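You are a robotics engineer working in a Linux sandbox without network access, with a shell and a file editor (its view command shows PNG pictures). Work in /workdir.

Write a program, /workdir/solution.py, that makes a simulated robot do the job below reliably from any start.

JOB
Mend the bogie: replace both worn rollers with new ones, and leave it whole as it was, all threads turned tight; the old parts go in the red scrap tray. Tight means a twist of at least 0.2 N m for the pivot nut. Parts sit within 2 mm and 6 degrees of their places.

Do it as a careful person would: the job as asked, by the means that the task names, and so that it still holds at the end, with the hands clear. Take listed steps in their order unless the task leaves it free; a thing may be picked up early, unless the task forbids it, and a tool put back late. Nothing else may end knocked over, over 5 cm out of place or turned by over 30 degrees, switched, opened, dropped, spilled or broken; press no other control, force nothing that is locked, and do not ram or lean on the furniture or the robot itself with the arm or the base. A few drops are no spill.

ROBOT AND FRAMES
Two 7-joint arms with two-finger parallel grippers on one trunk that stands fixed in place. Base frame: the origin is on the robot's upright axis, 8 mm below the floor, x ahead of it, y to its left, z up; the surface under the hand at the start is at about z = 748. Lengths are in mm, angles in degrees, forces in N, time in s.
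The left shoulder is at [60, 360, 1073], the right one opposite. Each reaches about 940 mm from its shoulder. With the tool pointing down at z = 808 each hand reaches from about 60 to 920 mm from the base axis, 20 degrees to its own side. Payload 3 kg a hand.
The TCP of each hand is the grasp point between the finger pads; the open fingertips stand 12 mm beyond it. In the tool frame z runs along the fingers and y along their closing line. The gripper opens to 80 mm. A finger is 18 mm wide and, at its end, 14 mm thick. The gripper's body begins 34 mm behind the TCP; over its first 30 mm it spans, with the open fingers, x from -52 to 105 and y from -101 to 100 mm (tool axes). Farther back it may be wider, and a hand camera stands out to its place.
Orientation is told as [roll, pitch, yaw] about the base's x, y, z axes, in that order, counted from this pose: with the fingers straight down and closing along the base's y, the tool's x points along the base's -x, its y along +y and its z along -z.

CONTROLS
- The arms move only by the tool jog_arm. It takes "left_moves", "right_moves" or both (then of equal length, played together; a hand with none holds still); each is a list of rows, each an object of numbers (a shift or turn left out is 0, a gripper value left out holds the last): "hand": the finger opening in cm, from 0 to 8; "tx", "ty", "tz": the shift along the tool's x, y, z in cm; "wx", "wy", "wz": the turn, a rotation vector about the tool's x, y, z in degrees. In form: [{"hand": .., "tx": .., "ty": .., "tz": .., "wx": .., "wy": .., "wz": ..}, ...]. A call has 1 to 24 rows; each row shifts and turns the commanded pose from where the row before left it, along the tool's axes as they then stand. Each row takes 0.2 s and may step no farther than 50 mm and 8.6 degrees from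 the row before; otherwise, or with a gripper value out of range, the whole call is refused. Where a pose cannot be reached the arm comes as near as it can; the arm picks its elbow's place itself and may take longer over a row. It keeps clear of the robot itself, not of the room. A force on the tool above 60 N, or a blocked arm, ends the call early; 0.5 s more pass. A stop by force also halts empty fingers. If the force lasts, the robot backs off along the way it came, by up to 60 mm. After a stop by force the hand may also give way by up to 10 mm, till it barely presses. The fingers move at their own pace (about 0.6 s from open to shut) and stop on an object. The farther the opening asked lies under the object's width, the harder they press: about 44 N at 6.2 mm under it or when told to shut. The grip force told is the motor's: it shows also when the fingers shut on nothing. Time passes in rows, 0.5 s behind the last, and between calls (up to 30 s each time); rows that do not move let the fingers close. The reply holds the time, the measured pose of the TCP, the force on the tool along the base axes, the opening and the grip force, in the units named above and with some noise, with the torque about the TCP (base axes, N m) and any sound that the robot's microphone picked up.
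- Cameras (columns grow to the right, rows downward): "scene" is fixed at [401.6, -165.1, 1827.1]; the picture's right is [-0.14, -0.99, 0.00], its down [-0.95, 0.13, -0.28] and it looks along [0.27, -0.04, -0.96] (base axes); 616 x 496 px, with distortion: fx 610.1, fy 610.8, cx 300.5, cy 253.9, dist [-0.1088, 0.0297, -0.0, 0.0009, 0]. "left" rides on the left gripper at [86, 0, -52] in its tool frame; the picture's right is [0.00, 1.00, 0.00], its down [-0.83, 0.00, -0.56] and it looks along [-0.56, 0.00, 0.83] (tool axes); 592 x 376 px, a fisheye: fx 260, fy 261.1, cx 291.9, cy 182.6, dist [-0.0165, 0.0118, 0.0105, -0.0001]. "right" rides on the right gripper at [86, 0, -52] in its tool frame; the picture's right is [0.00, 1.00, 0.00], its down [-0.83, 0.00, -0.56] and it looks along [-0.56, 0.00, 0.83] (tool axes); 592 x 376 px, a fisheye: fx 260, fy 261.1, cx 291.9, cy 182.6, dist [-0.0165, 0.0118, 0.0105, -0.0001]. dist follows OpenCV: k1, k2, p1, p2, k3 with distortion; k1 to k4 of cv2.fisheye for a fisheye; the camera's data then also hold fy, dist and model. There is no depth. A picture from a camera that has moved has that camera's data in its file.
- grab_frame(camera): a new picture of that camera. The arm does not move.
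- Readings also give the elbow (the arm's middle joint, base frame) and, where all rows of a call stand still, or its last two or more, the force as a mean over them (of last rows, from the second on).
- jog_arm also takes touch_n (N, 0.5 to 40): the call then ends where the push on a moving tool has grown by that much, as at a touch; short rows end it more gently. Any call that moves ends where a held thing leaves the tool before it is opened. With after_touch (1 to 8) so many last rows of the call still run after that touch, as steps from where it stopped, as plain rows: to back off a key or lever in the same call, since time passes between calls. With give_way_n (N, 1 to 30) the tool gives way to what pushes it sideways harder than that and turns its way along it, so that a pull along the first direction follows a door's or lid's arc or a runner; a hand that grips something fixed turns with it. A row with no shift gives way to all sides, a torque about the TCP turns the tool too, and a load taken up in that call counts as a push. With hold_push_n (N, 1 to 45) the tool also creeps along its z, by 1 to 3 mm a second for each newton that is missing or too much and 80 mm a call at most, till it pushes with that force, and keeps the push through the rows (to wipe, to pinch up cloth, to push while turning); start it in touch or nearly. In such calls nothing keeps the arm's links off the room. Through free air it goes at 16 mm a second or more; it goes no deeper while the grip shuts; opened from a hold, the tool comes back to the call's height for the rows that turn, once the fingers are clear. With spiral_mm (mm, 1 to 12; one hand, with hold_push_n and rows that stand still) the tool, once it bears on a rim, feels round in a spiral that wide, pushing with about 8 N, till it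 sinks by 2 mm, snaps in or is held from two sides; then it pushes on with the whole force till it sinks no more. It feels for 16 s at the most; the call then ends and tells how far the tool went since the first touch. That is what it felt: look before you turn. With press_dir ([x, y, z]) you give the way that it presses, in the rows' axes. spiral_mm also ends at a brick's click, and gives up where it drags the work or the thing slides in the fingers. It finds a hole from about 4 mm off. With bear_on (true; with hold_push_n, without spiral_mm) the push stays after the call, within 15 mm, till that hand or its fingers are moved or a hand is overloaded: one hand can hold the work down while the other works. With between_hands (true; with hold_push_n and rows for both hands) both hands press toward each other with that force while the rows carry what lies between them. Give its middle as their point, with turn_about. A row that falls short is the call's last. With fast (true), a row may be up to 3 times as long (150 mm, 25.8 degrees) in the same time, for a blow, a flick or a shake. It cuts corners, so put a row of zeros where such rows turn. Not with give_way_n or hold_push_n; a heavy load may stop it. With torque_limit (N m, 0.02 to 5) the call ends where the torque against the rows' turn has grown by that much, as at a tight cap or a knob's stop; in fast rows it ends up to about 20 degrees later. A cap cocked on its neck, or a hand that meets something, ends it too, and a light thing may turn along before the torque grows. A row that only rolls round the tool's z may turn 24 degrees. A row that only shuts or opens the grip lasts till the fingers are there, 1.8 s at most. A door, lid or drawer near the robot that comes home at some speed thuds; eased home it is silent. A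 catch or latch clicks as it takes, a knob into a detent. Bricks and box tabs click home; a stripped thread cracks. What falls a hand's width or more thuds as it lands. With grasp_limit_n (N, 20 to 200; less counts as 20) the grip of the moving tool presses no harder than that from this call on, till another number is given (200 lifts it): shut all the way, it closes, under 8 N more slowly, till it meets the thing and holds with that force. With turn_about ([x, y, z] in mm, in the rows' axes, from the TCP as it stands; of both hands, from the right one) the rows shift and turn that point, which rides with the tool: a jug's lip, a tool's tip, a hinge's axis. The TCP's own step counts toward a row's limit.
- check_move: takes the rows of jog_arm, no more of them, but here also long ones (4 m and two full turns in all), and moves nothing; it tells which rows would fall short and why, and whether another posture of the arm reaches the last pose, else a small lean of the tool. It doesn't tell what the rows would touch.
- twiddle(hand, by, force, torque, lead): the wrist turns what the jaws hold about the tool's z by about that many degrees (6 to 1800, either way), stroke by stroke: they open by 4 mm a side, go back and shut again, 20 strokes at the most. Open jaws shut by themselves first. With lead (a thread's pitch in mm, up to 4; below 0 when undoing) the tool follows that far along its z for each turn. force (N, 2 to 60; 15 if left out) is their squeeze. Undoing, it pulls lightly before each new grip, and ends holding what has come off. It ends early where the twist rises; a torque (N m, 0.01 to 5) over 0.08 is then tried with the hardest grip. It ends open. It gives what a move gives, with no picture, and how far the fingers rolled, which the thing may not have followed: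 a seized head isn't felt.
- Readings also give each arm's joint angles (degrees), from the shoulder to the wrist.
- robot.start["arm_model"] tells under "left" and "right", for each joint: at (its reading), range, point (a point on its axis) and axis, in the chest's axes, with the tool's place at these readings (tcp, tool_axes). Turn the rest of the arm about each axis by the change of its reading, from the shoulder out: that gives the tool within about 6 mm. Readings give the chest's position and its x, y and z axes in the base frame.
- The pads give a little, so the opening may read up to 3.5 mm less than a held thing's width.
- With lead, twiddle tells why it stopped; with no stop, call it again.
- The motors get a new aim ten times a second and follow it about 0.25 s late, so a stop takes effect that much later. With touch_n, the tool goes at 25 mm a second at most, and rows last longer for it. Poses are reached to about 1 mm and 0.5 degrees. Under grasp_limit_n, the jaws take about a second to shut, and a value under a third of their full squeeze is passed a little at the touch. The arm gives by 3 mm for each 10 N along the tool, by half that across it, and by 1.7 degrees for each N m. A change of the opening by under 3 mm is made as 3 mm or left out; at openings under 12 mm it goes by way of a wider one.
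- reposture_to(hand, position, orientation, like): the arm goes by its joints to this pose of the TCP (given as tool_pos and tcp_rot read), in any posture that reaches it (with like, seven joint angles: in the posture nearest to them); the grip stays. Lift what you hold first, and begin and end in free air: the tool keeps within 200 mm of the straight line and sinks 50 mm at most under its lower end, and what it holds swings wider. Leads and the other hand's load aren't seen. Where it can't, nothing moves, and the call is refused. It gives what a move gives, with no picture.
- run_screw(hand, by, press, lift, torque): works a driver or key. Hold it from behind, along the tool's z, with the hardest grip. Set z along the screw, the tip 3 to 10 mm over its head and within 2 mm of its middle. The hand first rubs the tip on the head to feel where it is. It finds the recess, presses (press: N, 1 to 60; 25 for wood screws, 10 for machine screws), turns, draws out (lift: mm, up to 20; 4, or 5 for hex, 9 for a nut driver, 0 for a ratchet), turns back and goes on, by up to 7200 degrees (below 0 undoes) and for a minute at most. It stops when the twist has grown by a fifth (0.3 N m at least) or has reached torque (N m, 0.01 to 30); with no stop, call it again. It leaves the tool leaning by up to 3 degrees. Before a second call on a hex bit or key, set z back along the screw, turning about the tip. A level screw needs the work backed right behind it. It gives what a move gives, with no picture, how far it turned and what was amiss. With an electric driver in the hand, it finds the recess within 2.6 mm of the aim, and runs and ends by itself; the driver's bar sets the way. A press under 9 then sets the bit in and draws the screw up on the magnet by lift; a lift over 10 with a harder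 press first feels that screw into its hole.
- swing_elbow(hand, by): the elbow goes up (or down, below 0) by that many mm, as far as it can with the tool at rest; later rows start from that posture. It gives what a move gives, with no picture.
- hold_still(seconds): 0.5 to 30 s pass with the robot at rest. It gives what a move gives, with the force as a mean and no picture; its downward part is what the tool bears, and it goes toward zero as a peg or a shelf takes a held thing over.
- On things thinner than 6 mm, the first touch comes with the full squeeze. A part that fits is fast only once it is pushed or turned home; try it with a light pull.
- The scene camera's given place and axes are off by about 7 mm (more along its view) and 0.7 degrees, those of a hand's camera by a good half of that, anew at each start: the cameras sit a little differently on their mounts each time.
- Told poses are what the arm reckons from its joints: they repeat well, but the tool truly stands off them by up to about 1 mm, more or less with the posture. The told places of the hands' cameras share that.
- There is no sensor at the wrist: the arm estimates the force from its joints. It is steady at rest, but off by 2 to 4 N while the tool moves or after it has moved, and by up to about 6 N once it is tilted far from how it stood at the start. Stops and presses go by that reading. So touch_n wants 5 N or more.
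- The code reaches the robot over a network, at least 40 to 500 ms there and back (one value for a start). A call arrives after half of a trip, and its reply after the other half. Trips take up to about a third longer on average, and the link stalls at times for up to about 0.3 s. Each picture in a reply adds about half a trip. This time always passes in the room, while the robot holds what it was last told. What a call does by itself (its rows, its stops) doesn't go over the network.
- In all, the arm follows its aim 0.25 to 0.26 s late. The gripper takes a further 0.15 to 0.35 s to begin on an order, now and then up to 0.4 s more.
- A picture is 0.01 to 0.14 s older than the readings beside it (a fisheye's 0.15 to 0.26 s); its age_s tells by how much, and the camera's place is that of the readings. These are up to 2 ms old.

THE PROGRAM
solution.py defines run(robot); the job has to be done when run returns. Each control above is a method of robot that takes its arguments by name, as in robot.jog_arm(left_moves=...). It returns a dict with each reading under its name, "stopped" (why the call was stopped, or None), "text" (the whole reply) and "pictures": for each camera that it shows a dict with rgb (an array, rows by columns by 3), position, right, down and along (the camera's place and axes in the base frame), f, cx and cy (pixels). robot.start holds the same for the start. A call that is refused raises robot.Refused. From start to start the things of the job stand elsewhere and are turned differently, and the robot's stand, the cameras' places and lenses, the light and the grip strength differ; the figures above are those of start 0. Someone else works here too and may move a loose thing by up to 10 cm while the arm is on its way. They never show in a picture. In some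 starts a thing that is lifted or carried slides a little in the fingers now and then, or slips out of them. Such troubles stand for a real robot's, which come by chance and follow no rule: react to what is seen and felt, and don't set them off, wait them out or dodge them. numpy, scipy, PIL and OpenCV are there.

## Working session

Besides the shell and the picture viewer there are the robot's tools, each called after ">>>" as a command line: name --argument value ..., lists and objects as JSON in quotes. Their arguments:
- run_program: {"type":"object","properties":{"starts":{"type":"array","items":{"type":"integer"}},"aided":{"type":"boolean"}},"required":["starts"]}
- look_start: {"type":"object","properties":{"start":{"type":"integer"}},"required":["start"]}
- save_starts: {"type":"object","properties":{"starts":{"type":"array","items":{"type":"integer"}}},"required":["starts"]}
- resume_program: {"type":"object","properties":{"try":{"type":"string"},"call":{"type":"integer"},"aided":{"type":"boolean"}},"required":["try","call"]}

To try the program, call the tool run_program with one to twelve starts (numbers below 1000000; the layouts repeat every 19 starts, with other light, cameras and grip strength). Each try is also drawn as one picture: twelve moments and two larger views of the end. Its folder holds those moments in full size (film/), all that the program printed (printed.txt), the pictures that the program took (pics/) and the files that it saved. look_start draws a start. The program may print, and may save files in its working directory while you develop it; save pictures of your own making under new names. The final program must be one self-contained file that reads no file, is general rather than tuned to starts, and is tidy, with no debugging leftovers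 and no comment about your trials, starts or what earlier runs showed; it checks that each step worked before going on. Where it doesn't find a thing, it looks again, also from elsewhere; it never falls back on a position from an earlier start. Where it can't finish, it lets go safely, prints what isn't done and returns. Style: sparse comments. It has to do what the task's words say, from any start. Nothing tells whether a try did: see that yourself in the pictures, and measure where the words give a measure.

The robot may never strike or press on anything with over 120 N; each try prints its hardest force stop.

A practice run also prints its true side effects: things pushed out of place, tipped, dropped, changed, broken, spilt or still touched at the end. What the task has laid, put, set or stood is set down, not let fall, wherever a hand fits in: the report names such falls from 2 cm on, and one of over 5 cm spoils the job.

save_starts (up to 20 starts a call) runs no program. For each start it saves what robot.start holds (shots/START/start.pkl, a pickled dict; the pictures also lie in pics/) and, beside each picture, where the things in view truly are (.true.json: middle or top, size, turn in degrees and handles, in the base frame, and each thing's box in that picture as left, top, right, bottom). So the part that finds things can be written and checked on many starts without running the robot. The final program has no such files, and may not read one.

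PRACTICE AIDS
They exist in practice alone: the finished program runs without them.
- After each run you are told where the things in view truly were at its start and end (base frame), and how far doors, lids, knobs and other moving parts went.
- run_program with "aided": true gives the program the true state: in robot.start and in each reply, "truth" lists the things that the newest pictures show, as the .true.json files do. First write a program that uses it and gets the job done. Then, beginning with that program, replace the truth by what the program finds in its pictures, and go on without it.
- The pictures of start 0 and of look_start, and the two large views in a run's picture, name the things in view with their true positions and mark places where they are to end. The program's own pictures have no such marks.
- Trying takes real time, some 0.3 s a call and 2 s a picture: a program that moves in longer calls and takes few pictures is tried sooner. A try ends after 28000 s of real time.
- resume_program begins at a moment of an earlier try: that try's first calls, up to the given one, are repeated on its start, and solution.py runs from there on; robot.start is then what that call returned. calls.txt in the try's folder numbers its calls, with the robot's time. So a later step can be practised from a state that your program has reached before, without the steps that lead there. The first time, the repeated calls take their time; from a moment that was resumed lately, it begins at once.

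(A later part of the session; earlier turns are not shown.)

View /workdir/v/z.png

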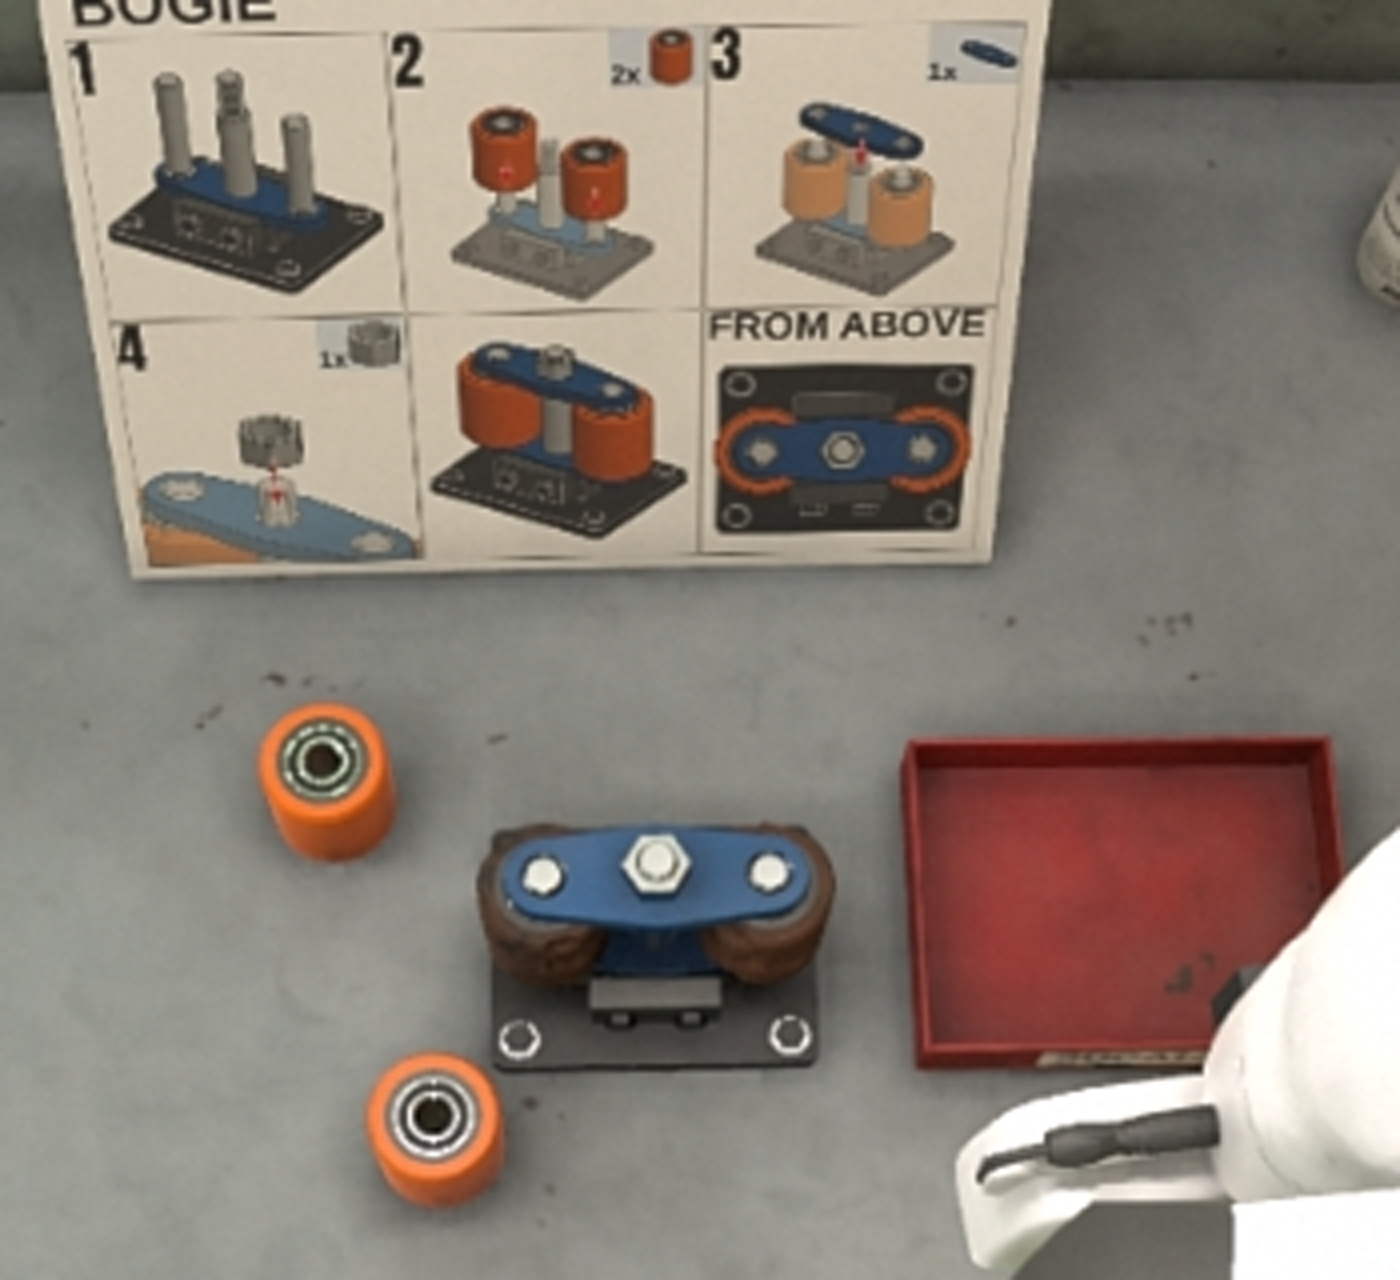

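View /workdir/v/m0.png

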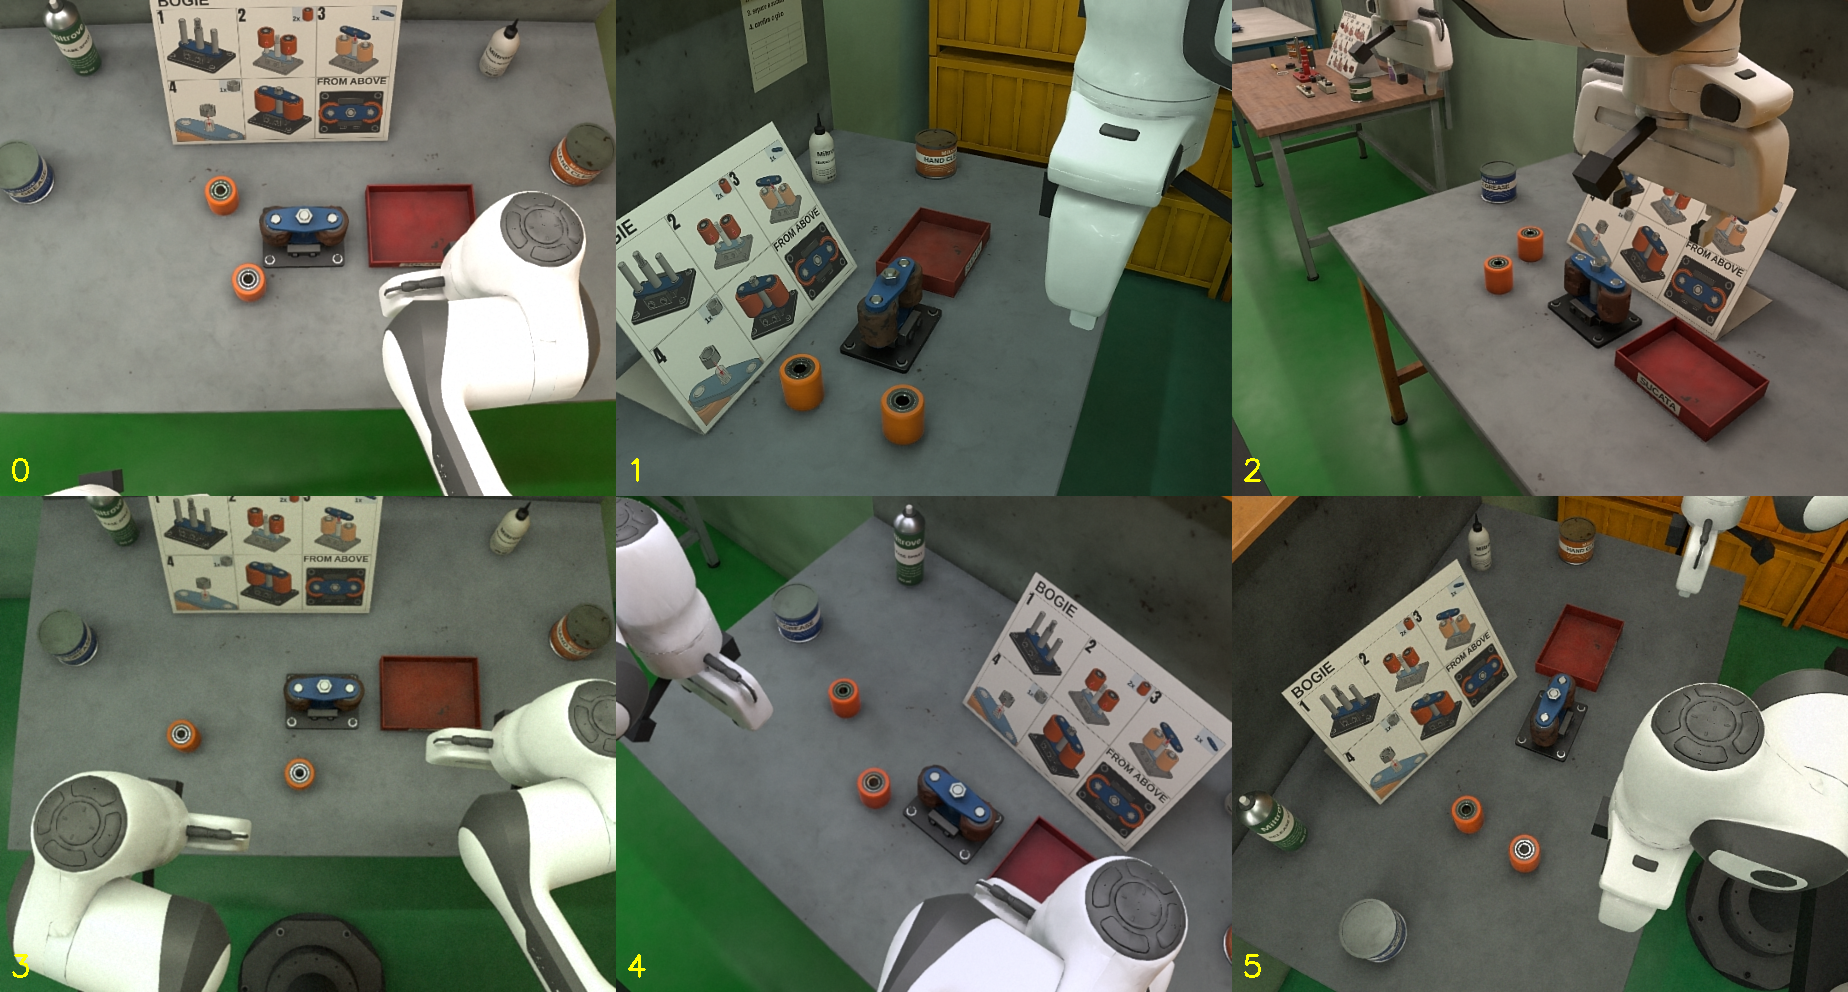

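View /workdir/v/m1.png

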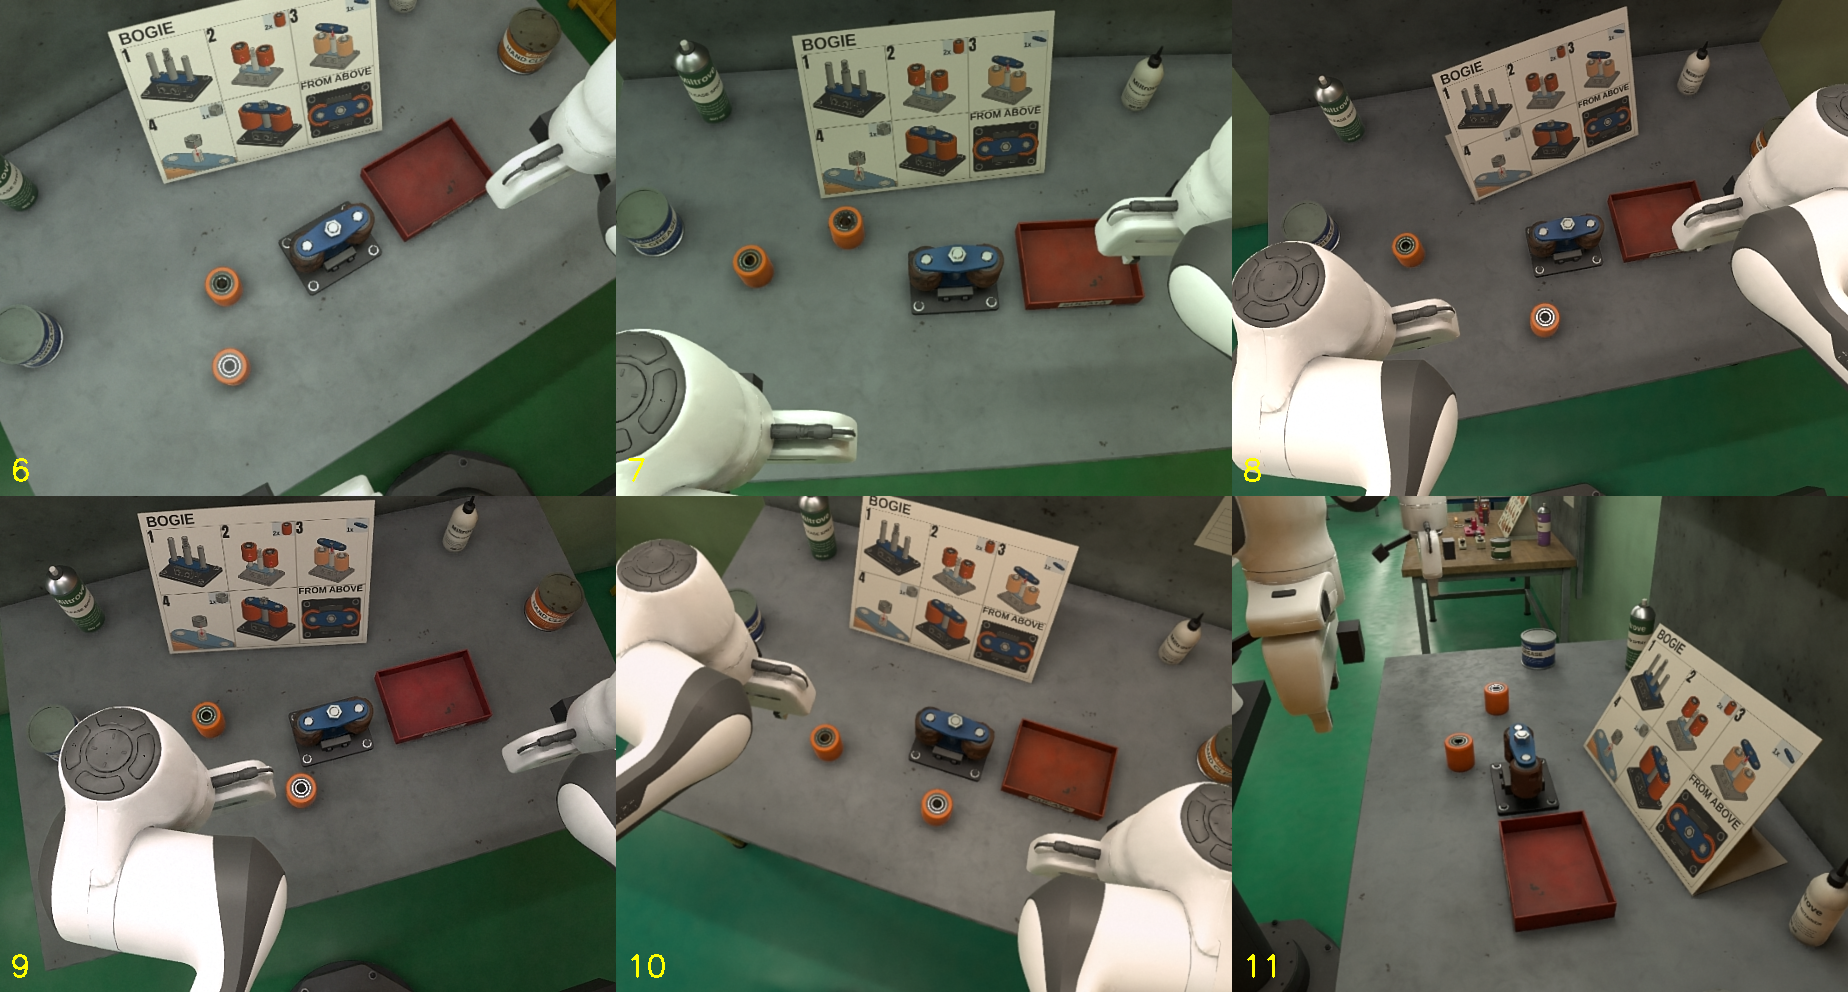

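View /workdir/v/m2.png

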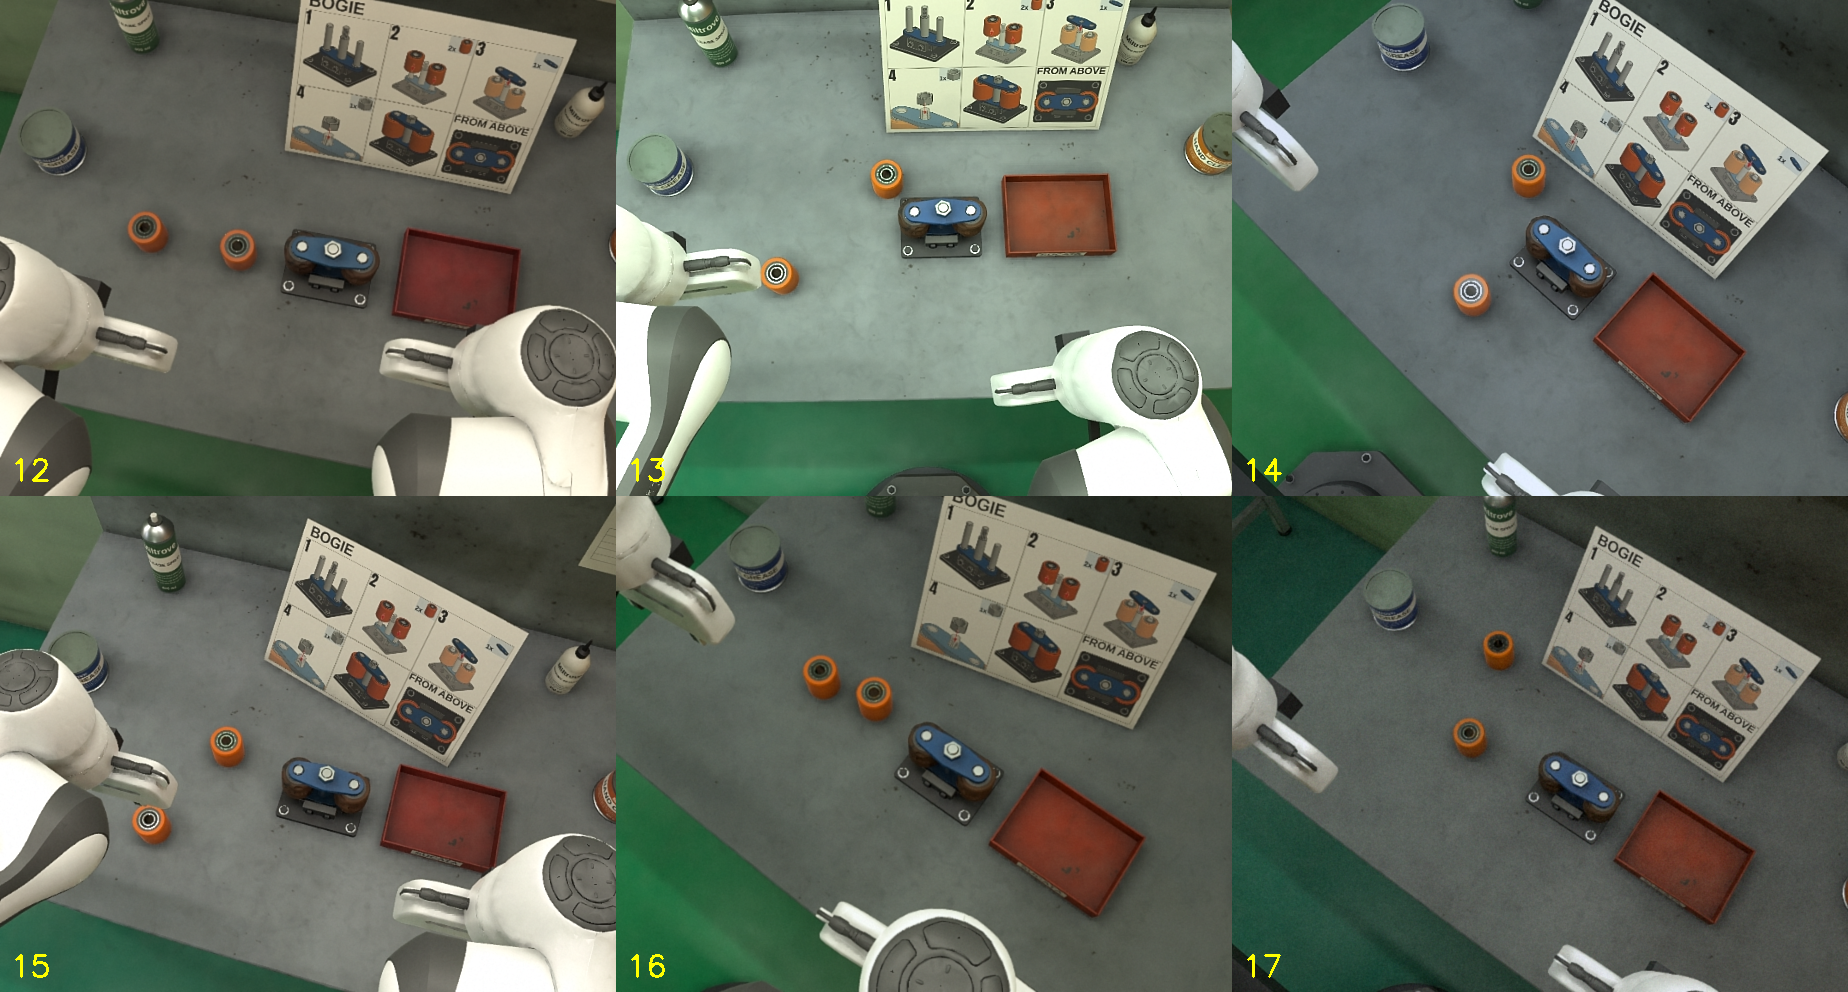

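```bash
cd /workdir; python3 -c "
import pickle,json,numpy as np
for i in range(19):
    s=pickle.load(open(f'shots/{i}/start.pkl','rb'))
    T={}
    for c in ['scene','left','right']:
        for t in json.load(open(f'shots/{i}/pics/000_{c}.true.json'))['things']:
            T[(t['name'],tuple(t.get('centre',t.get('top'))))]=t
    print('---',i,'L',s['left_tool_pos'],s['left_tcp_rot'],'R',s['right_tool_pos'],s['right_tcp_rot'], 'chest',s['chest position'], {c:(p['rgb'].shape,p['f'],p['model']) for c,p in s['pictures'].items()})
    for k in sorted(T):
        t=T[k]
        if k[0] in('red scrap tray',): continue
        print('   ',k[0],k[1],t['size'],t['yaw'],t.get('tilt'),t.get('foot_top_z'))
"
```

```text
--- 0 L [334.4, 26.7, 1163.5] [0.0, 0.0, 0.0] R [527.8, -383.1, 1096.9] [0.0, 0.1, 0.0] chest [-0.0, 0.2, 1073.0] {'scene': ((496, 616, 3), 610.1, 'radial'), 'right': ((376, 592, 3), 260.0, 'fisheye'), 'left': ((376, 592, 3), 260.0, 'fisheye')}
    new roller (660.0, -120.0, 778.0) [58.0, 58.0, 60.0] -164.0 0 [748.0, 808.0]
    new roller (831.0, -90.0, 778.0) [58.0, 58.0, 60.0] -111.0 0 [748.0, 808.0]
    pivot nut (740.0, -228.0, 865.0) [29.0, 25.0, 15.0] -97.0 0 [857.0, 872.0]
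    red steel tray (728.0, -449.0, 766.0) [200.0, 150.0, 36.0] -97.0 0 [748.0, 784.0]
    side plate (740.0, -228.0, 852.0) [130.0, 46.0, 10.0] -97.0 0 [847.0, 857.0]
    worn roller (734.0, -276.0, 816.0) [58.0, 58.0, 60.0] -97.0 0 [786.0, 846.0]
    worn roller (745.0, -181.0, 816.0) [58.0, 58.0, 60.0] -97.0 0 [786.0, 846.0]
--- 1 L [422.1, 318.7, 1140.7] [0.0, -0.2, -0.1] R [544.4, -187.7, 1150.9] [0.0, 0.0, 0.0] chest [0.0, -0.1, 1073.0] {'scene': ((496, 616, 3), 609.8, 'radial'), 'right': ((376, 592, 3), 260.0, 'fisheye'), 'left': ((376, 592, 3), 260.0, 'fisheye')}
    new roller (646.0, 251.0, 768.0) [58.0, 58.0, 60.0] -109.0 0 [738.0, 798.0]
    new roller (800.0, 271.0, 768.0) [58.0, 58.0, 60.0] 84.0 0 [738.0, 798.0]
    pivot nut (756.0, 94.0, 854.0) [29.0, 25.0, 15.0] -85.0 0 [847.0, 862.0]
    side plate (756.0, 94.0, 842.0) [130.0, 46.0, 10.0] -85.0 0 [837.0, 847.0]
    worn roller (752.0, 142.0, 806.0) [58.0, 58.0, 60.0] -85.0 0 [776.0, 836.0]
    worn roller (761.0, 46.0, 806.0) [58.0, 58.0, 60.0] -85.0 0 [776.0, 836.0]
--- 2 L [632.6, 282.7, 1140.2] [0.0, 0.0, 0.0] R [549.2, -294.2, 1146.6] [0.0, 0.0, 0.0] chest [-0.1, 0.0, 1072.9] {'scene': ((496, 616, 3), 521.9, 'radial'), 'right': ((376, 592, 3), 260.0, 'fisheye'), 'left': ((376, 592, 3), 260.0, 'fisheye')}
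    new roller (699.0, 157.0, 760.0) [58.0, 58.0, 60.0] 174.0 0 [730.0, 790.0]
    new roller (824.0, 199.0, 760.0) [58.0, 58.0, 60.0] -71.0 0 [730.0, 790.0]
    pivot nut (775.0, -38.0, 847.0) [29.0, 25.0, 15.0] -2.0 0 [840.0, 855.0]
    side plate (775.0, -38.0, 834.0) [130.0, 46.0, 10.0] -96.0 0 [829.0, 839.0]
    worn roller (770.0, -86.0, 798.0) [58.0, 58.0, 60.0] -96.0 0 [768.0, 828.0]
    worn roller (781.0, 10.0, 798.0) [58.0, 58.0, 60.0] -96.0 0 [768.0, 828.0]
--- 3 L [499.6, 242.3, 1146.9] [0.0, 0.0, -0.1] R [629.7, -162.5, 1103.8] [0.0, 0.0, 0.0] chest [0.1, 0.1, 1073.0] {'scene': ((496, 616, 3), 527.9, 'radial'), 'right': ((376, 592, 3), 260.0, 'fisheye'), 'left': ((376, 592, 3), 260.0, 'fisheye')}
    new roller (620.0, 100.0, 767.0) [58.0, 58.0, 60.0] 15.0 0 [737.0, 797.0]
    new roller (671.0, 338.0, 767.0) [58.0, 58.0, 60.0] 16.0 0 [737.0, 797.0]
    pivot nut (778.0, 70.0, 854.0) [29.0, 25.0, 15.0] -84.0 0 [846.0, 861.0]
    red steel tray (814.0, -147.0, 755.0) [200.0, 150.0, 36.0] -84.0 0 [737.0, 773.0]
    side plate (778.0, 70.0, 841.0) [130.0, 46.0, 10.0] -84.0 0 [836.0, 846.0]
    worn roller (773.0, 118.0, 805.0) [58.0, 58.0, 60.0] -84.0 0 [775.0, 835.0]
    worn roller (782.0, 22.0, 805.0) [58.0, 58.0, 60.0] -84.0 0 [775.0, 835.0]
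--- 4 L [568.1, 144.4, 1115.1] [0.0, 0.1, 0.1] R [546.6, -351.5, 1062.2] [0.0, 0.0, 0.0] chest [0.1, 0.1, 1073.0] {'scene': ((496, 616, 3), 567.9, 'radial'), 'right': ((376, 592, 3), 260.0, 'fisheye'), 'left': ((376, 592, 3), 260.0, 'fisheye')}
    new roller (692.0, 14.0, 761.0) [58.0, 58.0, 60.0] 65.0 0 [731.0, 791.0]
    new roller (812.0, 176.0, 761.0) [58.0, 58.0, 60.0] 118.0 0 [731.0, 791.0]
    pivot nut (738.0, -128.0, 851.0) [29.0, 25.0, 15.0] 132.0 0 [844.0, 859.0]
    red steel tray (729.0, -348.0, 749.0) [200.0, 150.0, 36.0] -96.0 0 [731.0, 767.0]
    side plate (738.0, -128.0, 835.0) [130.0, 46.0, 10.0] -96.0 0 [830.0, 840.0]
    worn roller (732.0, -176.0, 799.0) [58.0, 58.0, 60.0] -96.0 0 [769.0, 829.0]
    worn roller (743.0, -80.0, 799.0) [58.0, 58.0, 60.0] -96.0 0 [769.0, 829.0]
--- 5 L [557.0, 309.9, 1123.5] [0.0, 0.0, 0.0] R [581.8, -176.9, 1116.2] [0.0, 0.0, 0.0] chest [0.0, -0.0, 1072.9] {'scene': ((496, 616, 3), 495.4, 'radial'), 'right': ((376, 592, 3), 260.0, 'fisheye'), 'left': ((376, 592, 3), 260.0, 'fisheye')}
    new roller (715.0, 267.0, 769.0) [58.0, 58.0, 60.0] -160.0 0 [739.0, 799.0]
    new roller (846.0, 232.0, 769.0) [58.0, 58.0, 60.0] -14.0 0 [739.0, 799.0]
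    pivot nut (762.0, -30.0, 860.0) [29.0, 25.0, 15.0] -172.0 0 [852.0, 867.0]
    red steel tray (766.0, -250.0, 757.0) [200.0, 150.0, 36.0] -93.0 0 [739.0, 775.0]
    side plate (762.0, -30.0, 843.0) [130.0, 46.0, 10.0] -93.0 0 [838.0, 848.0]
    worn roller (759.0, -78.0, 807.0) [58.0, 58.0, 60.0] -93.0 0 [777.0, 837.0]
    worn roller (764.0, 18.0, 807.0) [58.0, 58.0, 60.0] -93.0 0 [777.0, 837.0]
--- 6 L [421.8, 297.5, 1135.7] [0.0, 0.0, 0.0] R [626.2, -175.8, 1089.2] [0.1, 0.0, 0.0] chest [-0.0, -0.0, 1073.0] {'scene': ((496, 616, 3), 604.3, 'radial'), 'right': ((376, 592, 3), 260.0, 'fisheye'), 'left': ((376, 592, 3), 260.0, 'fisheye')}
    new roller (634.0, 297.0, 761.0) [58.0, 58.0, 60.0] -10.0 0 [731.0, 791.0]
    new roller (763.0, 249.0, 761.0) [58.0, 58.0, 60.0] -11.0 0 [731.0, 791.0]
    pivot nut (747.0, 51.0, 849.0) [29.0, 25.0, 15.0] 81.0 0 [841.0, 856.0]
    red steel tray (776.0, -167.0, 749.0) [200.0, 150.0, 36.0] -86.0 0 [731.0, 767.0]
    side plate (747.0, 51.0, 835.0) [130.0, 46.0, 10.0] -86.0 0 [830.0, 840.0]
    worn roller (743.0, 99.0, 799.0) [58.0, 58.0, 60.0] -86.0 0 [769.0, 829.0]
    worn roller (750.0, 4.0, 799.0) [58.0, 58.0, 60.0] -86.0 0 [769.0, 829.0]
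--- 7 L [449.5, 288.5, 1152.7] [0.0, 0.0, 0.0] R [659.1, -158.5, 1101.2] [0.0, 0.1, 0.1] chest [-0.3, 0.0, 1072.8] {'scene': ((496, 616, 3), 610.1, 'radial'), 'right': ((376, 592, 3), 260.0, 'fisheye'), 'left': ((376, 592, 3), 260.0, 'fisheye')}
    new roller (781.0, 410.0, 766.0) [58.0, 58.0, 60.0] -165.0 0 [736.0, 796.0]
    new roller (852.0, 252.0, 766.0) [58.0, 58.0, 60.0] 73.0 0 [736.0, 796.0]
    pivot nut (762.0, 68.0, 853.0) [29.0, 25.0, 15.0] -87.0 0 [845.0, 860.0]
    red steel tray (787.0, -151.0, 754.0) [200.0, 150.0, 36.0] -87.0 0 [736.0, 772.0]
    side plate (762.0, 68.0, 840.0) [130.0, 46.0, 10.0] -87.0 0 [835.0, 845.0]
    worn roller (760.0, 116.0, 804.0) [58.0, 58.0, 60.0] -87.0 0 [774.0, 834.0]
    worn roller (764.0, 20.0, 804.0) [58.0, 58.0, 60.0] -87.0 0 [774.0, 834.0]
--- 8 L [548.1, 194.8, 1151.9] [0.0, 0.0, 0.0] R [590.0, -289.1, 1148.8] [0.0, 0.0, 0.0] chest [0.1, 0.1, 1073.0] {'scene': ((496, 616, 3), 501.1, 'radial'), 'right': ((376, 592, 3), 260.0, 'fisheye'), 'left': ((376, 592, 3), 260.0, 'fisheye')}
    new roller (615.0, -39.0, 779.0) [58.0, 58.0, 60.0] -13.0 0 [749.0, 809.0]
    new roller (827.0, 204.0, 779.0) [58.0, 58.0, 60.0] 91.0 0 [749.0, 809.0]
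    pivot nut (769.0, -121.0, 869.0) [29.0, 25.0, 15.0] -168.0 0 [862.0, 877.0]
    red steel tray (773.0, -341.0, 767.0) [200.0, 150.0, 36.0] -93.0 0 [749.0, 785.0]
    side plate (769.0, -121.0, 853.0) [130.0, 46.0, 10.0] -93.0 0 [848.0, 858.0]
    worn roller (766.0, -169.0, 817.0) [58.0, 58.0, 60.0] -93.0 0 [787.0, 847.0]
    worn roller (771.0, -73.0, 817.0) [58.0, 58.0, 60.0] -93.0 0 [787.0, 847.0]
--- 9 L [607.9, 132.0, 1140.3] [0.0, 0.0, 0.0] R [574.7, -363.6, 1063.4] [0.0, 0.1, 0.1] chest [0.1, 0.0, 1073.1] {'scene': ((496, 616, 3), 528.7, 'radial'), 'right': ((376, 592, 3), 260.0, 'fisheye'), 'left': ((376, 592, 3), 260.0, 'fisheye')}
    new roller (668.0, -16.0, 761.0) [58.0, 58.0, 60.0] -92.0 0 [731.0, 791.0]
    new roller (853.0, 126.0, 761.0) [58.0, 58.0, 60.0] 106.0 0 [731.0, 791.0]
    pivot nut (776.0, -106.0, 851.0) [29.0, 25.0, 15.0] -169.0 0 [843.0, 858.0]
    red steel tray (791.0, -326.0, 749.0) [200.0, 150.0, 36.0] -90.0 0 [731.0, 767.0]
    side plate (776.0, -106.0, 835.0) [130.0, 46.0, 10.0] -90.0 0 [830.0, 840.0]
    worn roller (775.0, -58.0, 799.0) [58.0, 58.0, 60.0] -90.0 0 [769.0, 829.0]
    worn roller (776.0, -154.0, 799.0) [58.0, 58.0, 60.0] -90.0 0 [769.0, 829.0]
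--- 10 L [645.4, 168.8, 1134.9] [0.0, 0.0, -0.1] R [515.7, -320.5, 1131.0] [0.0, 0.1, 0.0] chest [0.0, 0.1, 1073.0] {'scene': ((496, 616, 3), 543.0, 'radial'), 'right': ((376, 592, 3), 260.0, 'fisheye'), 'left': ((376, 592, 3), 260.0, 'fisheye')}
    new roller (655.0, -99.0, 779.0) [58.0, 58.0, 60.0] 64.0 0 [749.0, 809.0]
    new roller (738.0, 141.0, 779.0) [58.0, 58.0, 60.0] 61.0 0 [749.0, 809.0]
    pivot nut (797.0, -102.0, 870.0) [29.0, 25.0, 15.0] -106.0 0 [862.0, 877.0]
    side plate (797.0, -102.0, 853.0) [130.0, 46.0, 10.0] -96.0 0 [848.0, 858.0]
    worn roller (792.0, -149.0, 817.0) [58.0, 58.0, 60.0] -96.0 0 [787.0, 847.0]
    worn roller (802.0, -54.0, 817.0) [58.0, 58.0, 60.0] -96.0 0 [787.0, 847.0]
--- 11 L [643.2, 187.3, 1057.8] [-0.1, 0.0, 0.1] R [489.3, -321.2, 1094.4] [0.0, 0.0, 0.0] chest [-0.0, 0.1, 1072.9] {'scene': ((496, 616, 3), 498.8, 'radial'), 'right': ((376, 592, 3), 260.0, 'fisheye'), 'left': ((376, 592, 3), 260.0, 'fisheye')}
    new roller (651.0, -13.0, 765.0) [58.0, 58.0, 60.0] -66.0 0 [735.0, 795.0]
    new roller (764.0, 181.0, 765.0) [58.0, 58.0, 60.0] 65.0 0 [735.0, 795.0]
    pivot nut (760.0, -116.0, 854.0) [29.0, 25.0, 15.0] -16.0 0 [846.0, 861.0]
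    red steel tray (758.0, -337.0, 753.0) [200.0, 150.0, 36.0] -94.0 0 [735.0, 771.0]
    side plate (760.0, -116.0, 839.0) [130.0, 46.0, 10.0] -94.0 0 [834.0, 844.0]
    worn roller (756.0, -164.0, 803.0) [58.0, 58.0, 60.0] -94.0 0 [773.0, 833.0]
    worn roller (764.0, -69.0, 803.0) [58.0, 58.0, 60.0] -94.0 0 [773.0, 833.0]
--- 12 L [538.2, 177.3, 1105.6] [0.0, -0.1, 0.0] R [591.7, -233.2, 1074.1] [0.0, -0.1, 0.1] chest [0.0, -0.2, 1073.0] {'scene': ((496, 616, 3), 602.0, 'radial'), 'right': ((376, 592, 3), 260.0, 'fisheye'), 'left': ((376, 592, 3), 260.0, 'fisheye')}
    new roller (749.0, 262.0, 777.0) [58.0, 58.0, 60.0] 144.0 0 [747.0, 807.0]
    new roller (756.0, 102.0, 777.0) [58.0, 58.0, 60.0] 79.0 0 [747.0, 807.0]
    pivot nut (768.0, -54.0, 867.0) [29.0, 25.0, 15.0] 78.0 0 [859.0, 874.0]
    red steel tray (793.0, -273.0, 765.0) [200.0, 150.0, 36.0] -87.0 0 [747.0, 783.0]
    side plate (768.0, -54.0, 851.0) [130.0, 46.0, 10.0] -87.0 0 [846.0, 856.0]
    worn roller (766.0, -6.0, 815.0) [58.0, 58.0, 60.0] -87.0 0 [785.0, 845.0]
    worn roller (770.0, -102.0, 815.0) [58.0, 58.0, 60.0] -87.0 0 [785.0, 845.0]
--- 13 L [633.7, 222.0, 1101.7] [0.0, 0.0, -0.1] R [468.3, -223.1, 1046.1] [0.0, 0.1, 0.0] chest [0.0, -0.2, 1073.0] {'scene': ((496, 616, 3), 572.2, 'radial'), 'right': ((376, 592, 3), 260.0, 'fisheye'), 'left': ((376, 592, 3), 260.0, 'fisheye')}
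    new roller (710.0, 183.0, 765.0) [58.0, 58.0, 60.0] -158.0 0 [735.0, 795.0]
    new roller (866.0, -32.0, 765.0) [58.0, 58.0, 60.0] -17.0 0 [735.0, 795.0]
    pivot nut (768.0, -119.0, 854.0) [29.0, 25.0, 15.0] 64.0 0 [847.0, 862.0]
    red steel tray (757.0, -339.0, 753.0) [200.0, 150.0, 36.0] -97.0 0 [735.0, 771.0]
    side plate (768.0, -119.0, 839.0) [130.0, 46.0, 10.0] -97.0 0 [834.0, 844.0]
    worn roller (762.0, -167.0, 803.0) [58.0, 58.0, 60.0] -97.0 0 [773.0, 833.0]
    worn roller (773.0, -71.0, 803.0) [58.0, 58.0, 60.0] -97.0 0 [773.0, 833.0]
--- 14 L [547.9, 215.8, 1127.3] [0.0, 0.1, 0.0] R [450.1, -321.6, 1117.3] [0.0, 0.0, 0.0] chest [0.0, -0.0, 1073.2] {'scene': ((496, 616, 3), 610.1, 'radial'), 'right': ((376, 592, 3), 260.0, 'fisheye'), 'left': ((376, 592, 3), 260.0, 'fisheye')}
    new roller (619.0, -12.0, 779.0) [58.0, 58.0, 60.0] 90.0 0 [749.0, 809.0]
    new roller (846.0, 51.0, 779.0) [58.0, 58.0, 60.0] -41.0 0 [749.0, 809.0]
    pivot nut (757.0, -96.0, 869.0) [29.0, 25.0, 15.0] 91.0 0 [861.0, 876.0]
    side plate (757.0, -96.0, 853.0) [130.0, 46.0, 10.0] -94.0 0 [848.0, 858.0]
    worn roller (754.0, -144.0, 817.0) [58.0, 58.0, 60.0] -94.0 0 [787.0, 847.0]
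    worn roller (761.0, -48.0, 817.0) [58.0, 58.0, 60.0] -94.0 0 [787.0, 847.0]
--- 15 L [602.6, 181.8, 1071.9] [0.0, 0.0, 0.0] R [537.4, -292.4, 1116.9] [0.0, 0.1, 0.0] chest [0.1, -0.1, 1072.9] {'scene': ((496, 616, 3), 610.1, 'radial'), 'right': ((376, 592, 3), 260.0, 'fisheye'), 'left': ((376, 592, 3), 260.0, 'fisheye')}
    new roller (639.0, 200.0, 770.0) [58.0, 58.0, 60.0] -115.0 0 [740.0, 800.0]
    new roller (814.0, 115.0, 770.0) [58.0, 58.0, 60.0] 128.0 0 [740.0, 800.0]
    pivot nut (773.0, -78.0, 859.0) [29.0, 25.0, 15.0] 121.0 0 [852.0, 867.0]
    red steel tray (785.0, -298.0, 758.0) [200.0, 150.0, 36.0] -91.0 0 [740.0, 776.0]
    side plate (773.0, -78.0, 844.0) [130.0, 46.0, 10.0] -91.0 0 [839.0, 849.0]
    worn roller (773.0, -126.0, 808.0) [58.0, 58.0, 60.0] -91.0 0 [778.0, 838.0]
    worn roller (774.0, -30.0, 808.0) [58.0, 58.0, 60.0] -91.0 0 [778.0, 838.0]
--- 16 L [660.1, 166.9, 1139.8] [0.0, 0.1, 0.0] R [482.5, -276.9, 1123.6] [0.0, 0.0, 0.0] chest [-0.0, 0.2, 1072.7] {'scene': ((496, 616, 3), 610.1, 'radial'), 'right': ((376, 592, 3), 260.0, 'fisheye'), 'left': ((376, 592, 3), 260.0, 'fisheye')}
    new roller (813.0, 127.0, 763.0) [58.0, 58.0, 60.0] -104.0 0 [733.0, 793.0]
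    new roller (824.0, 26.0, 763.0) [58.0, 58.0, 60.0] 112.0 0 [733.0, 793.0]
    pivot nut (780.0, -147.0, 849.0) [29.0, 25.0, 15.0] -95.0 0 [842.0, 857.0]
    side plate (780.0, -147.0, 837.0) [130.0, 46.0, 10.0] -95.0 0 [832.0, 842.0]
    worn roller (776.0, -195.0, 801.0) [58.0, 58.0, 60.0] -95.0 0 [771.0, 831.0]
    worn roller (785.0, -99.0, 801.0) [58.0, 58.0, 60.0] -95.0 0 [771.0, 831.0]
--- 17 L [496.5, 271.9, 1146.4] [0.0, -0.1, 0.0] R [483.7, -228.6, 1096.4] [0.0, 0.0, 0.0] chest [-0.2, 0.1, 1073.1] {'scene': ((496, 616, 3), 578.5, 'radial'), 'right': ((376, 592, 3), 260.0, 'fisheye'), 'left': ((376, 592, 3), 260.0, 'fisheye')}
    new roller (724.0, 204.0, 770.0) [58.0, 58.0, 60.0] -61.0 0 [740.0, 800.0]
    new roller (904.0, 265.0, 770.0) [58.0, 58.0, 60.0] -65.0 0 [740.0, 800.0]
    pivot nut (744.0, -16.0, 857.0) [29.0, 25.0, 15.0] 40.0 0 [850.0, 865.0]
    red steel tray (756.0, -236.0, 758.0) [200.0, 150.0, 36.0] -91.0 0 [740.0, 776.0]
    side plate (744.0, -16.0, 844.0) [130.0, 46.0, 10.0] -91.0 0 [839.0, 849.0]
    worn roller (744.0, -64.0, 808.0) [58.0, 58.0, 60.0] -91.0 0 [778.0, 838.0]
    worn roller (745.0, 32.0, 808.0) [58.0, 58.0, 60.0] -91.0 0 [778.0, 838.0]
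--- 18 L [425.5, 566.9, 1058.8] [0.0, 0.0, 0.0] R [424.6, -308.1, 1138.5] [0.1, 0.0, 0.0] chest [-0.1, -0.1, 1072.9] {'scene': ((496, 616, 3), 610.1, 'radial'), 'right': ((376, 592, 3), 260.0, 'fisheye'), 'left': ((376, 592, 3), 260.0, 'fisheye')}
    new roller (770.0, -64.0, 770.0) [58.0, 58.0, 60.0] -120.0 0 [740.0, 800.0]
    new roller (836.0, 40.0, 770.0) [58.0, 58.0, 60.0] 162.0 0 [740.0, 800.0]
    pivot nut (772.0, -219.0, 858.0) [29.0, 25.0, 15.0] 138.0 0 [850.0, 865.0]
    side plate (772.0, -219.0, 844.0) [130.0, 46.0, 10.0] -95.0 0 [839.0, 849.0]
    worn roller (767.0, -267.0, 808.0) [58.0, 58.0, 60.0] -95.0 0 [778.0, 838.0]
    worn roller (776.0, -171.0, 808.0) [58.0, 58.0, 60.0] -95.0 0 [778.0, 838.0]
```

>>> look_start --start 1

```text
t: 0.0
left_tool_pos: [422.1, 318.7, 1140.7]
left_tcp_rot: [0.0, -0.2, -0.1]
left_force: [0.0, 0.0, 0.0]
left_ft_torque: [0.0, 0.0, 0.0]
left_gripper_width: 80.0
left_gripper_force: 0.0
left_joint angles: [3.4, -35.5, 2.6, 142.0, 1.6, 73.2, 4.9]
left_elbow: [-56.0, 362.8, 1378.0]
right_tool_pos: [544.4, -187.7, 1150.9]
right_tcp_rot: [0.0, 0.0, 0.0]
right_force: [0.0, 0.0, 0.0]
right_ft_torque: [-0.01, 0.02, -0.01]
right_gripper_width: 80.0
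right_gripper_force: 0.2
right_joint angles: [13.7, -8.4, 5.6, 116.3, 0.9, 72.1, 18.9]
right_elbow: [91.8, -344.0, 1398.0]
chest position: [0.0, -0.1, 1073.0]
chest axes: [[1.0, -0.0001, 0.0], [0.0001, 1.0, 0.0], [0.0, 0.0, 1.0]]
pictures: runs/002_start1/pics/000_scene.png, runs/002_start1/pics/000_right.png, runs/002_start1/pics/000_left.png
```

```bash
cd /workdir; python3 -c "
import pickle,numpy as np,cv2
ims=[]
for i in range(12):
    s=pickle.load(open(f'shots/{i}/start.pkl','rb'))
    im=s['pictures']['right']['rgb'].copy()
    cv2.putText(im,str(i),(10,360),0,1,(255,255,0),2)
    ims.append(im)
cv2.imwrite('v/r.png',np.vstack([np.hstack(ims[k:k+3]) for k in range(0,12,3)])[:,:,::-1])
for i in range(19):
    s=pickle.load(open(f'shots/{i}/start.pkl','rb'))
    for c in ['left','right']:
        p=s['pictures'][c]
        print(i,c,np.round(p['position']-np.array(s[c+'_tool_pos']),1),p['along'],p['f'],p['fy'],p['cx'],p['cy'],p['dist'])
"
```

```text
0 left [-86.2   0.   53.2] [ 5.615e-01  5.000e-04 -8.276e-01] 260.0 261.1 291.9 182.6 [-0.0165  0.0118  0.0105 -0.0001]
0 right [-85.5  -0.3  51.2] [ 0.5614  0.0009 -0.8276] 260.0 261.1 291.9 182.6 [-0.0165  0.0118  0.0105 -0.0001]
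1 left [-86.6   0.1  52.8] [ 0.5649 -0.0014 -0.8252] 260.0 261.1 291.9 182.6 [-0.0165  0.0118  0.0105 -0.0001]
1 right [-85.6   0.1  51.4] [ 5.617e-01 -5.000e-04 -8.273e-01] 260.0 261.1 291.9 182.6 [-0.0165  0.0118  0.0105 -0.0001]
2 left [-86.2   0.1  53.2] [ 0.5622  0.0012 -0.8271] 260.0 261.1 291.9 182.6 [-0.0165  0.0118  0.0105 -0.0001]
2 right [-85.8  -0.3  51.2] [ 0.562   0.0011 -0.8272] 260.0 261.1 291.9 182.6 [-0.0165  0.0118  0.0105 -0.0001]
3 left [-86.3  -0.1  53. ] [ 5.618e-01 -6.000e-04 -8.274e-01] 260.0 261.1 291.9 182.6 [-0.0165  0.0118  0.0105 -0.0001]
3 right [-86.   -0.1  51.1] [ 5.619e-01 -1.000e-04 -8.272e-01] 260.0 261.1 291.9 182.6 [-0.0165  0.0118  0.0105 -0.0001]
4 left [-86.2  -0.3  52.7] [ 0.5605  0.0027 -0.8281] 260.0 261.1 291.9 182.6 [-0.0165  0.0118  0.0105 -0.0001]
4 right [-85.6  -0.2  51.3] [ 0.5617  0.0026 -0.8273] 260.0 261.1 291.9 182.6 [-0.0165  0.0118  0.0105 -0.0001]
5 left [-86.3   0.1  53. ] [ 0.5619  0.002  -0.8271] 260.0 261.1 291.9 182.6 [-0.0165  0.0118  0.0105 -0.0001]
5 right [-86.    0.1  51.3] [ 0.5623  0.0019 -0.827 ] 260.0 261.1 291.9 182.6 [-0.0165  0.0118  0.0105 -0.0001]
6 left [-86.3  -0.2  53. ] [ 5.616e-01  4.000e-04 -8.274e-01] 260.0 261.1 291.9 182.6 [-0.0165  0.0118  0.0105 -0.0001]
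6 right [-86.1  -0.1  51.1] [ 0.5609  0.0012 -0.8279] 260.0 261.1 291.9 182.6 [-0.0165  0.0118  0.0105 -0.0001]
7 left [-86.4   0.2  53.2] [ 5.637e-01  1.000e-04 -8.260e-01] 260.0 261.1 291.9 182.6 [-0.0165  0.0118  0.0105 -0.0001]
7 right [-85.9  -0.1  51.2] [ 0.5625  0.0009 -0.8268] 260.0 261.1 291.9 182.6 [-0.0165  0.0118  0.0105 -0.0001]
8 left [-86.5  -0.1  52.9] [ 0.5626  0.001  -0.8268] 260.0 261.1 291.9 182.6 [-0.0165  0.0118  0.0105 -0.0001]
8 right [-85.9  -0.1  51. ] [ 5.618e-01  6.000e-04 -8.273e-01] 260.0 261.1 291.9 182.6 [-0.0165  0.0118  0.0105 -0.0001]
9 left [-86.7  -0.2  53.1] [ 5.625e-01  5.000e-04 -8.269e-01] 260.0 261.1 291.9 182.6 [-0.0165  0.0118  0.0105 -0.0001]
9 right [-86.   -0.3  51.4] [ 0.5605  0.0012 -0.8282] 260.0 261.1 291.9 182.6 [-0.0165  0.0118  0.0105 -0.0001]
10 left [-86.5   0.2  52.7] [ 5.618e-01 -4.000e-04 -8.273e-01] 260.0 261.1 291.9 182.6 [-0.0165  0.0118  0.0105 -0.0001]
10 right [-85.5   0.1  51. ] [ 5.603e-01 -2.000e-04 -8.282e-01] 260.0 261.1 291.9 182.6 [-0.0165  0.0118  0.0105 -0.0001]
11 left [-86.3   0.1  53. ] [ 0.5624  0.0013 -0.8269] 260.0 261.1 291.9 182.6 [-0.0165  0.0118  0.0105 -0.0001]
11 right [-85.8   0.   51.2] [ 0.5611  0.0021 -0.8278] 260.0 261.1 291.9 182.6 [-0.0165  0.0118  0.0105 -0.0001]
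12 left [-86.4  -0.2  53.1] [ 5.630e-01  1.000e-04 -8.265e-01] 260.0 261.1 291.9 182.6 [-0.0165  0.0118  0.0105 -0.0001]
12 right [-85.9   0.   51. ] [ 5.630e-01  7.000e-04 -8.265e-01] 260.0 261.1 291.9 182.6 [-0.0165  0.0118  0.0105 -0.0001]
13 left [-86.6  -0.1  53. ] [ 5.629e-01 -6.000e-04 -8.266e-01] 260.0 261.1 291.9 182.6 [-0.0165  0.0118  0.0105 -0.0001]
13 right [-85.9   0.   51.5] [ 5.619e-01 -4.000e-04 -8.272e-01] 260.0 261.1 291.9 182.6 [-0.0165  0.0118  0.0105 -0.0001]
14 left [-86.4  -0.2  53. ] [ 0.5626  0.0013 -0.8267] 260.0 261.1 291.9 182.6 [-0.0165  0.0118  0.0105 -0.0001]
14 right [-86.    0.   51.1] [ 0.5634  0.0014 -0.8262] 260.0 261.1 291.9 182.6 [-0.0165  0.0118  0.0105 -0.0001]
15 left [-86.4   0.   53. ] [ 0.5622 -0.     -0.827 ] 260.0 261.1 291.9 182.6 [-0.0165  0.0118  0.0105 -0.0001]
15 right [-85.5   0.1  51.2] [ 5.614e-01  3.000e-04 -8.276e-01] 260.0 261.1 291.9 182.6 [-0.0165  0.0118  0.0105 -0.0001]
16 left [-86.2  -0.1  53.3] [ 5.597e-01 -3.000e-04 -8.287e-01] 260.0 261.1 291.9 182.6 [-0.0165  0.0118  0.0105 -0.0001]
16 right [-85.7  -0.3  51.2] [ 5.623e-01  7.000e-04 -8.269e-01] 260.0 261.1 291.9 182.6 [-0.0165  0.0118  0.0105 -0.0001]
17 left [-86.4   0.   52.8] [ 0.5636 -0.001  -0.8261] 260.0 261.1 291.9 182.6 [-0.0165  0.0118  0.0105 -0.0001]
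17 right [-85.7  -0.2  51.2] [ 0.5616 -0.0016 -0.8273] 260.0 261.1 291.9 182.6 [-0.0165  0.0118  0.0105 -0.0001]
18 left [-86.7   0.   53.2] [ 5.630e-01 -6.000e-04 -8.265e-01] 260.0 261.1 291.9 182.6 [-0.0165  0.0118  0.0105 -0.0001]
18 right [-86.    0.   51.3] [ 5.634e-01  3.000e-04 -8.262e-01] 260.0 261.1 291.9 182.6 [-0.0165  0.0118  0.0105 -0.0001]
```

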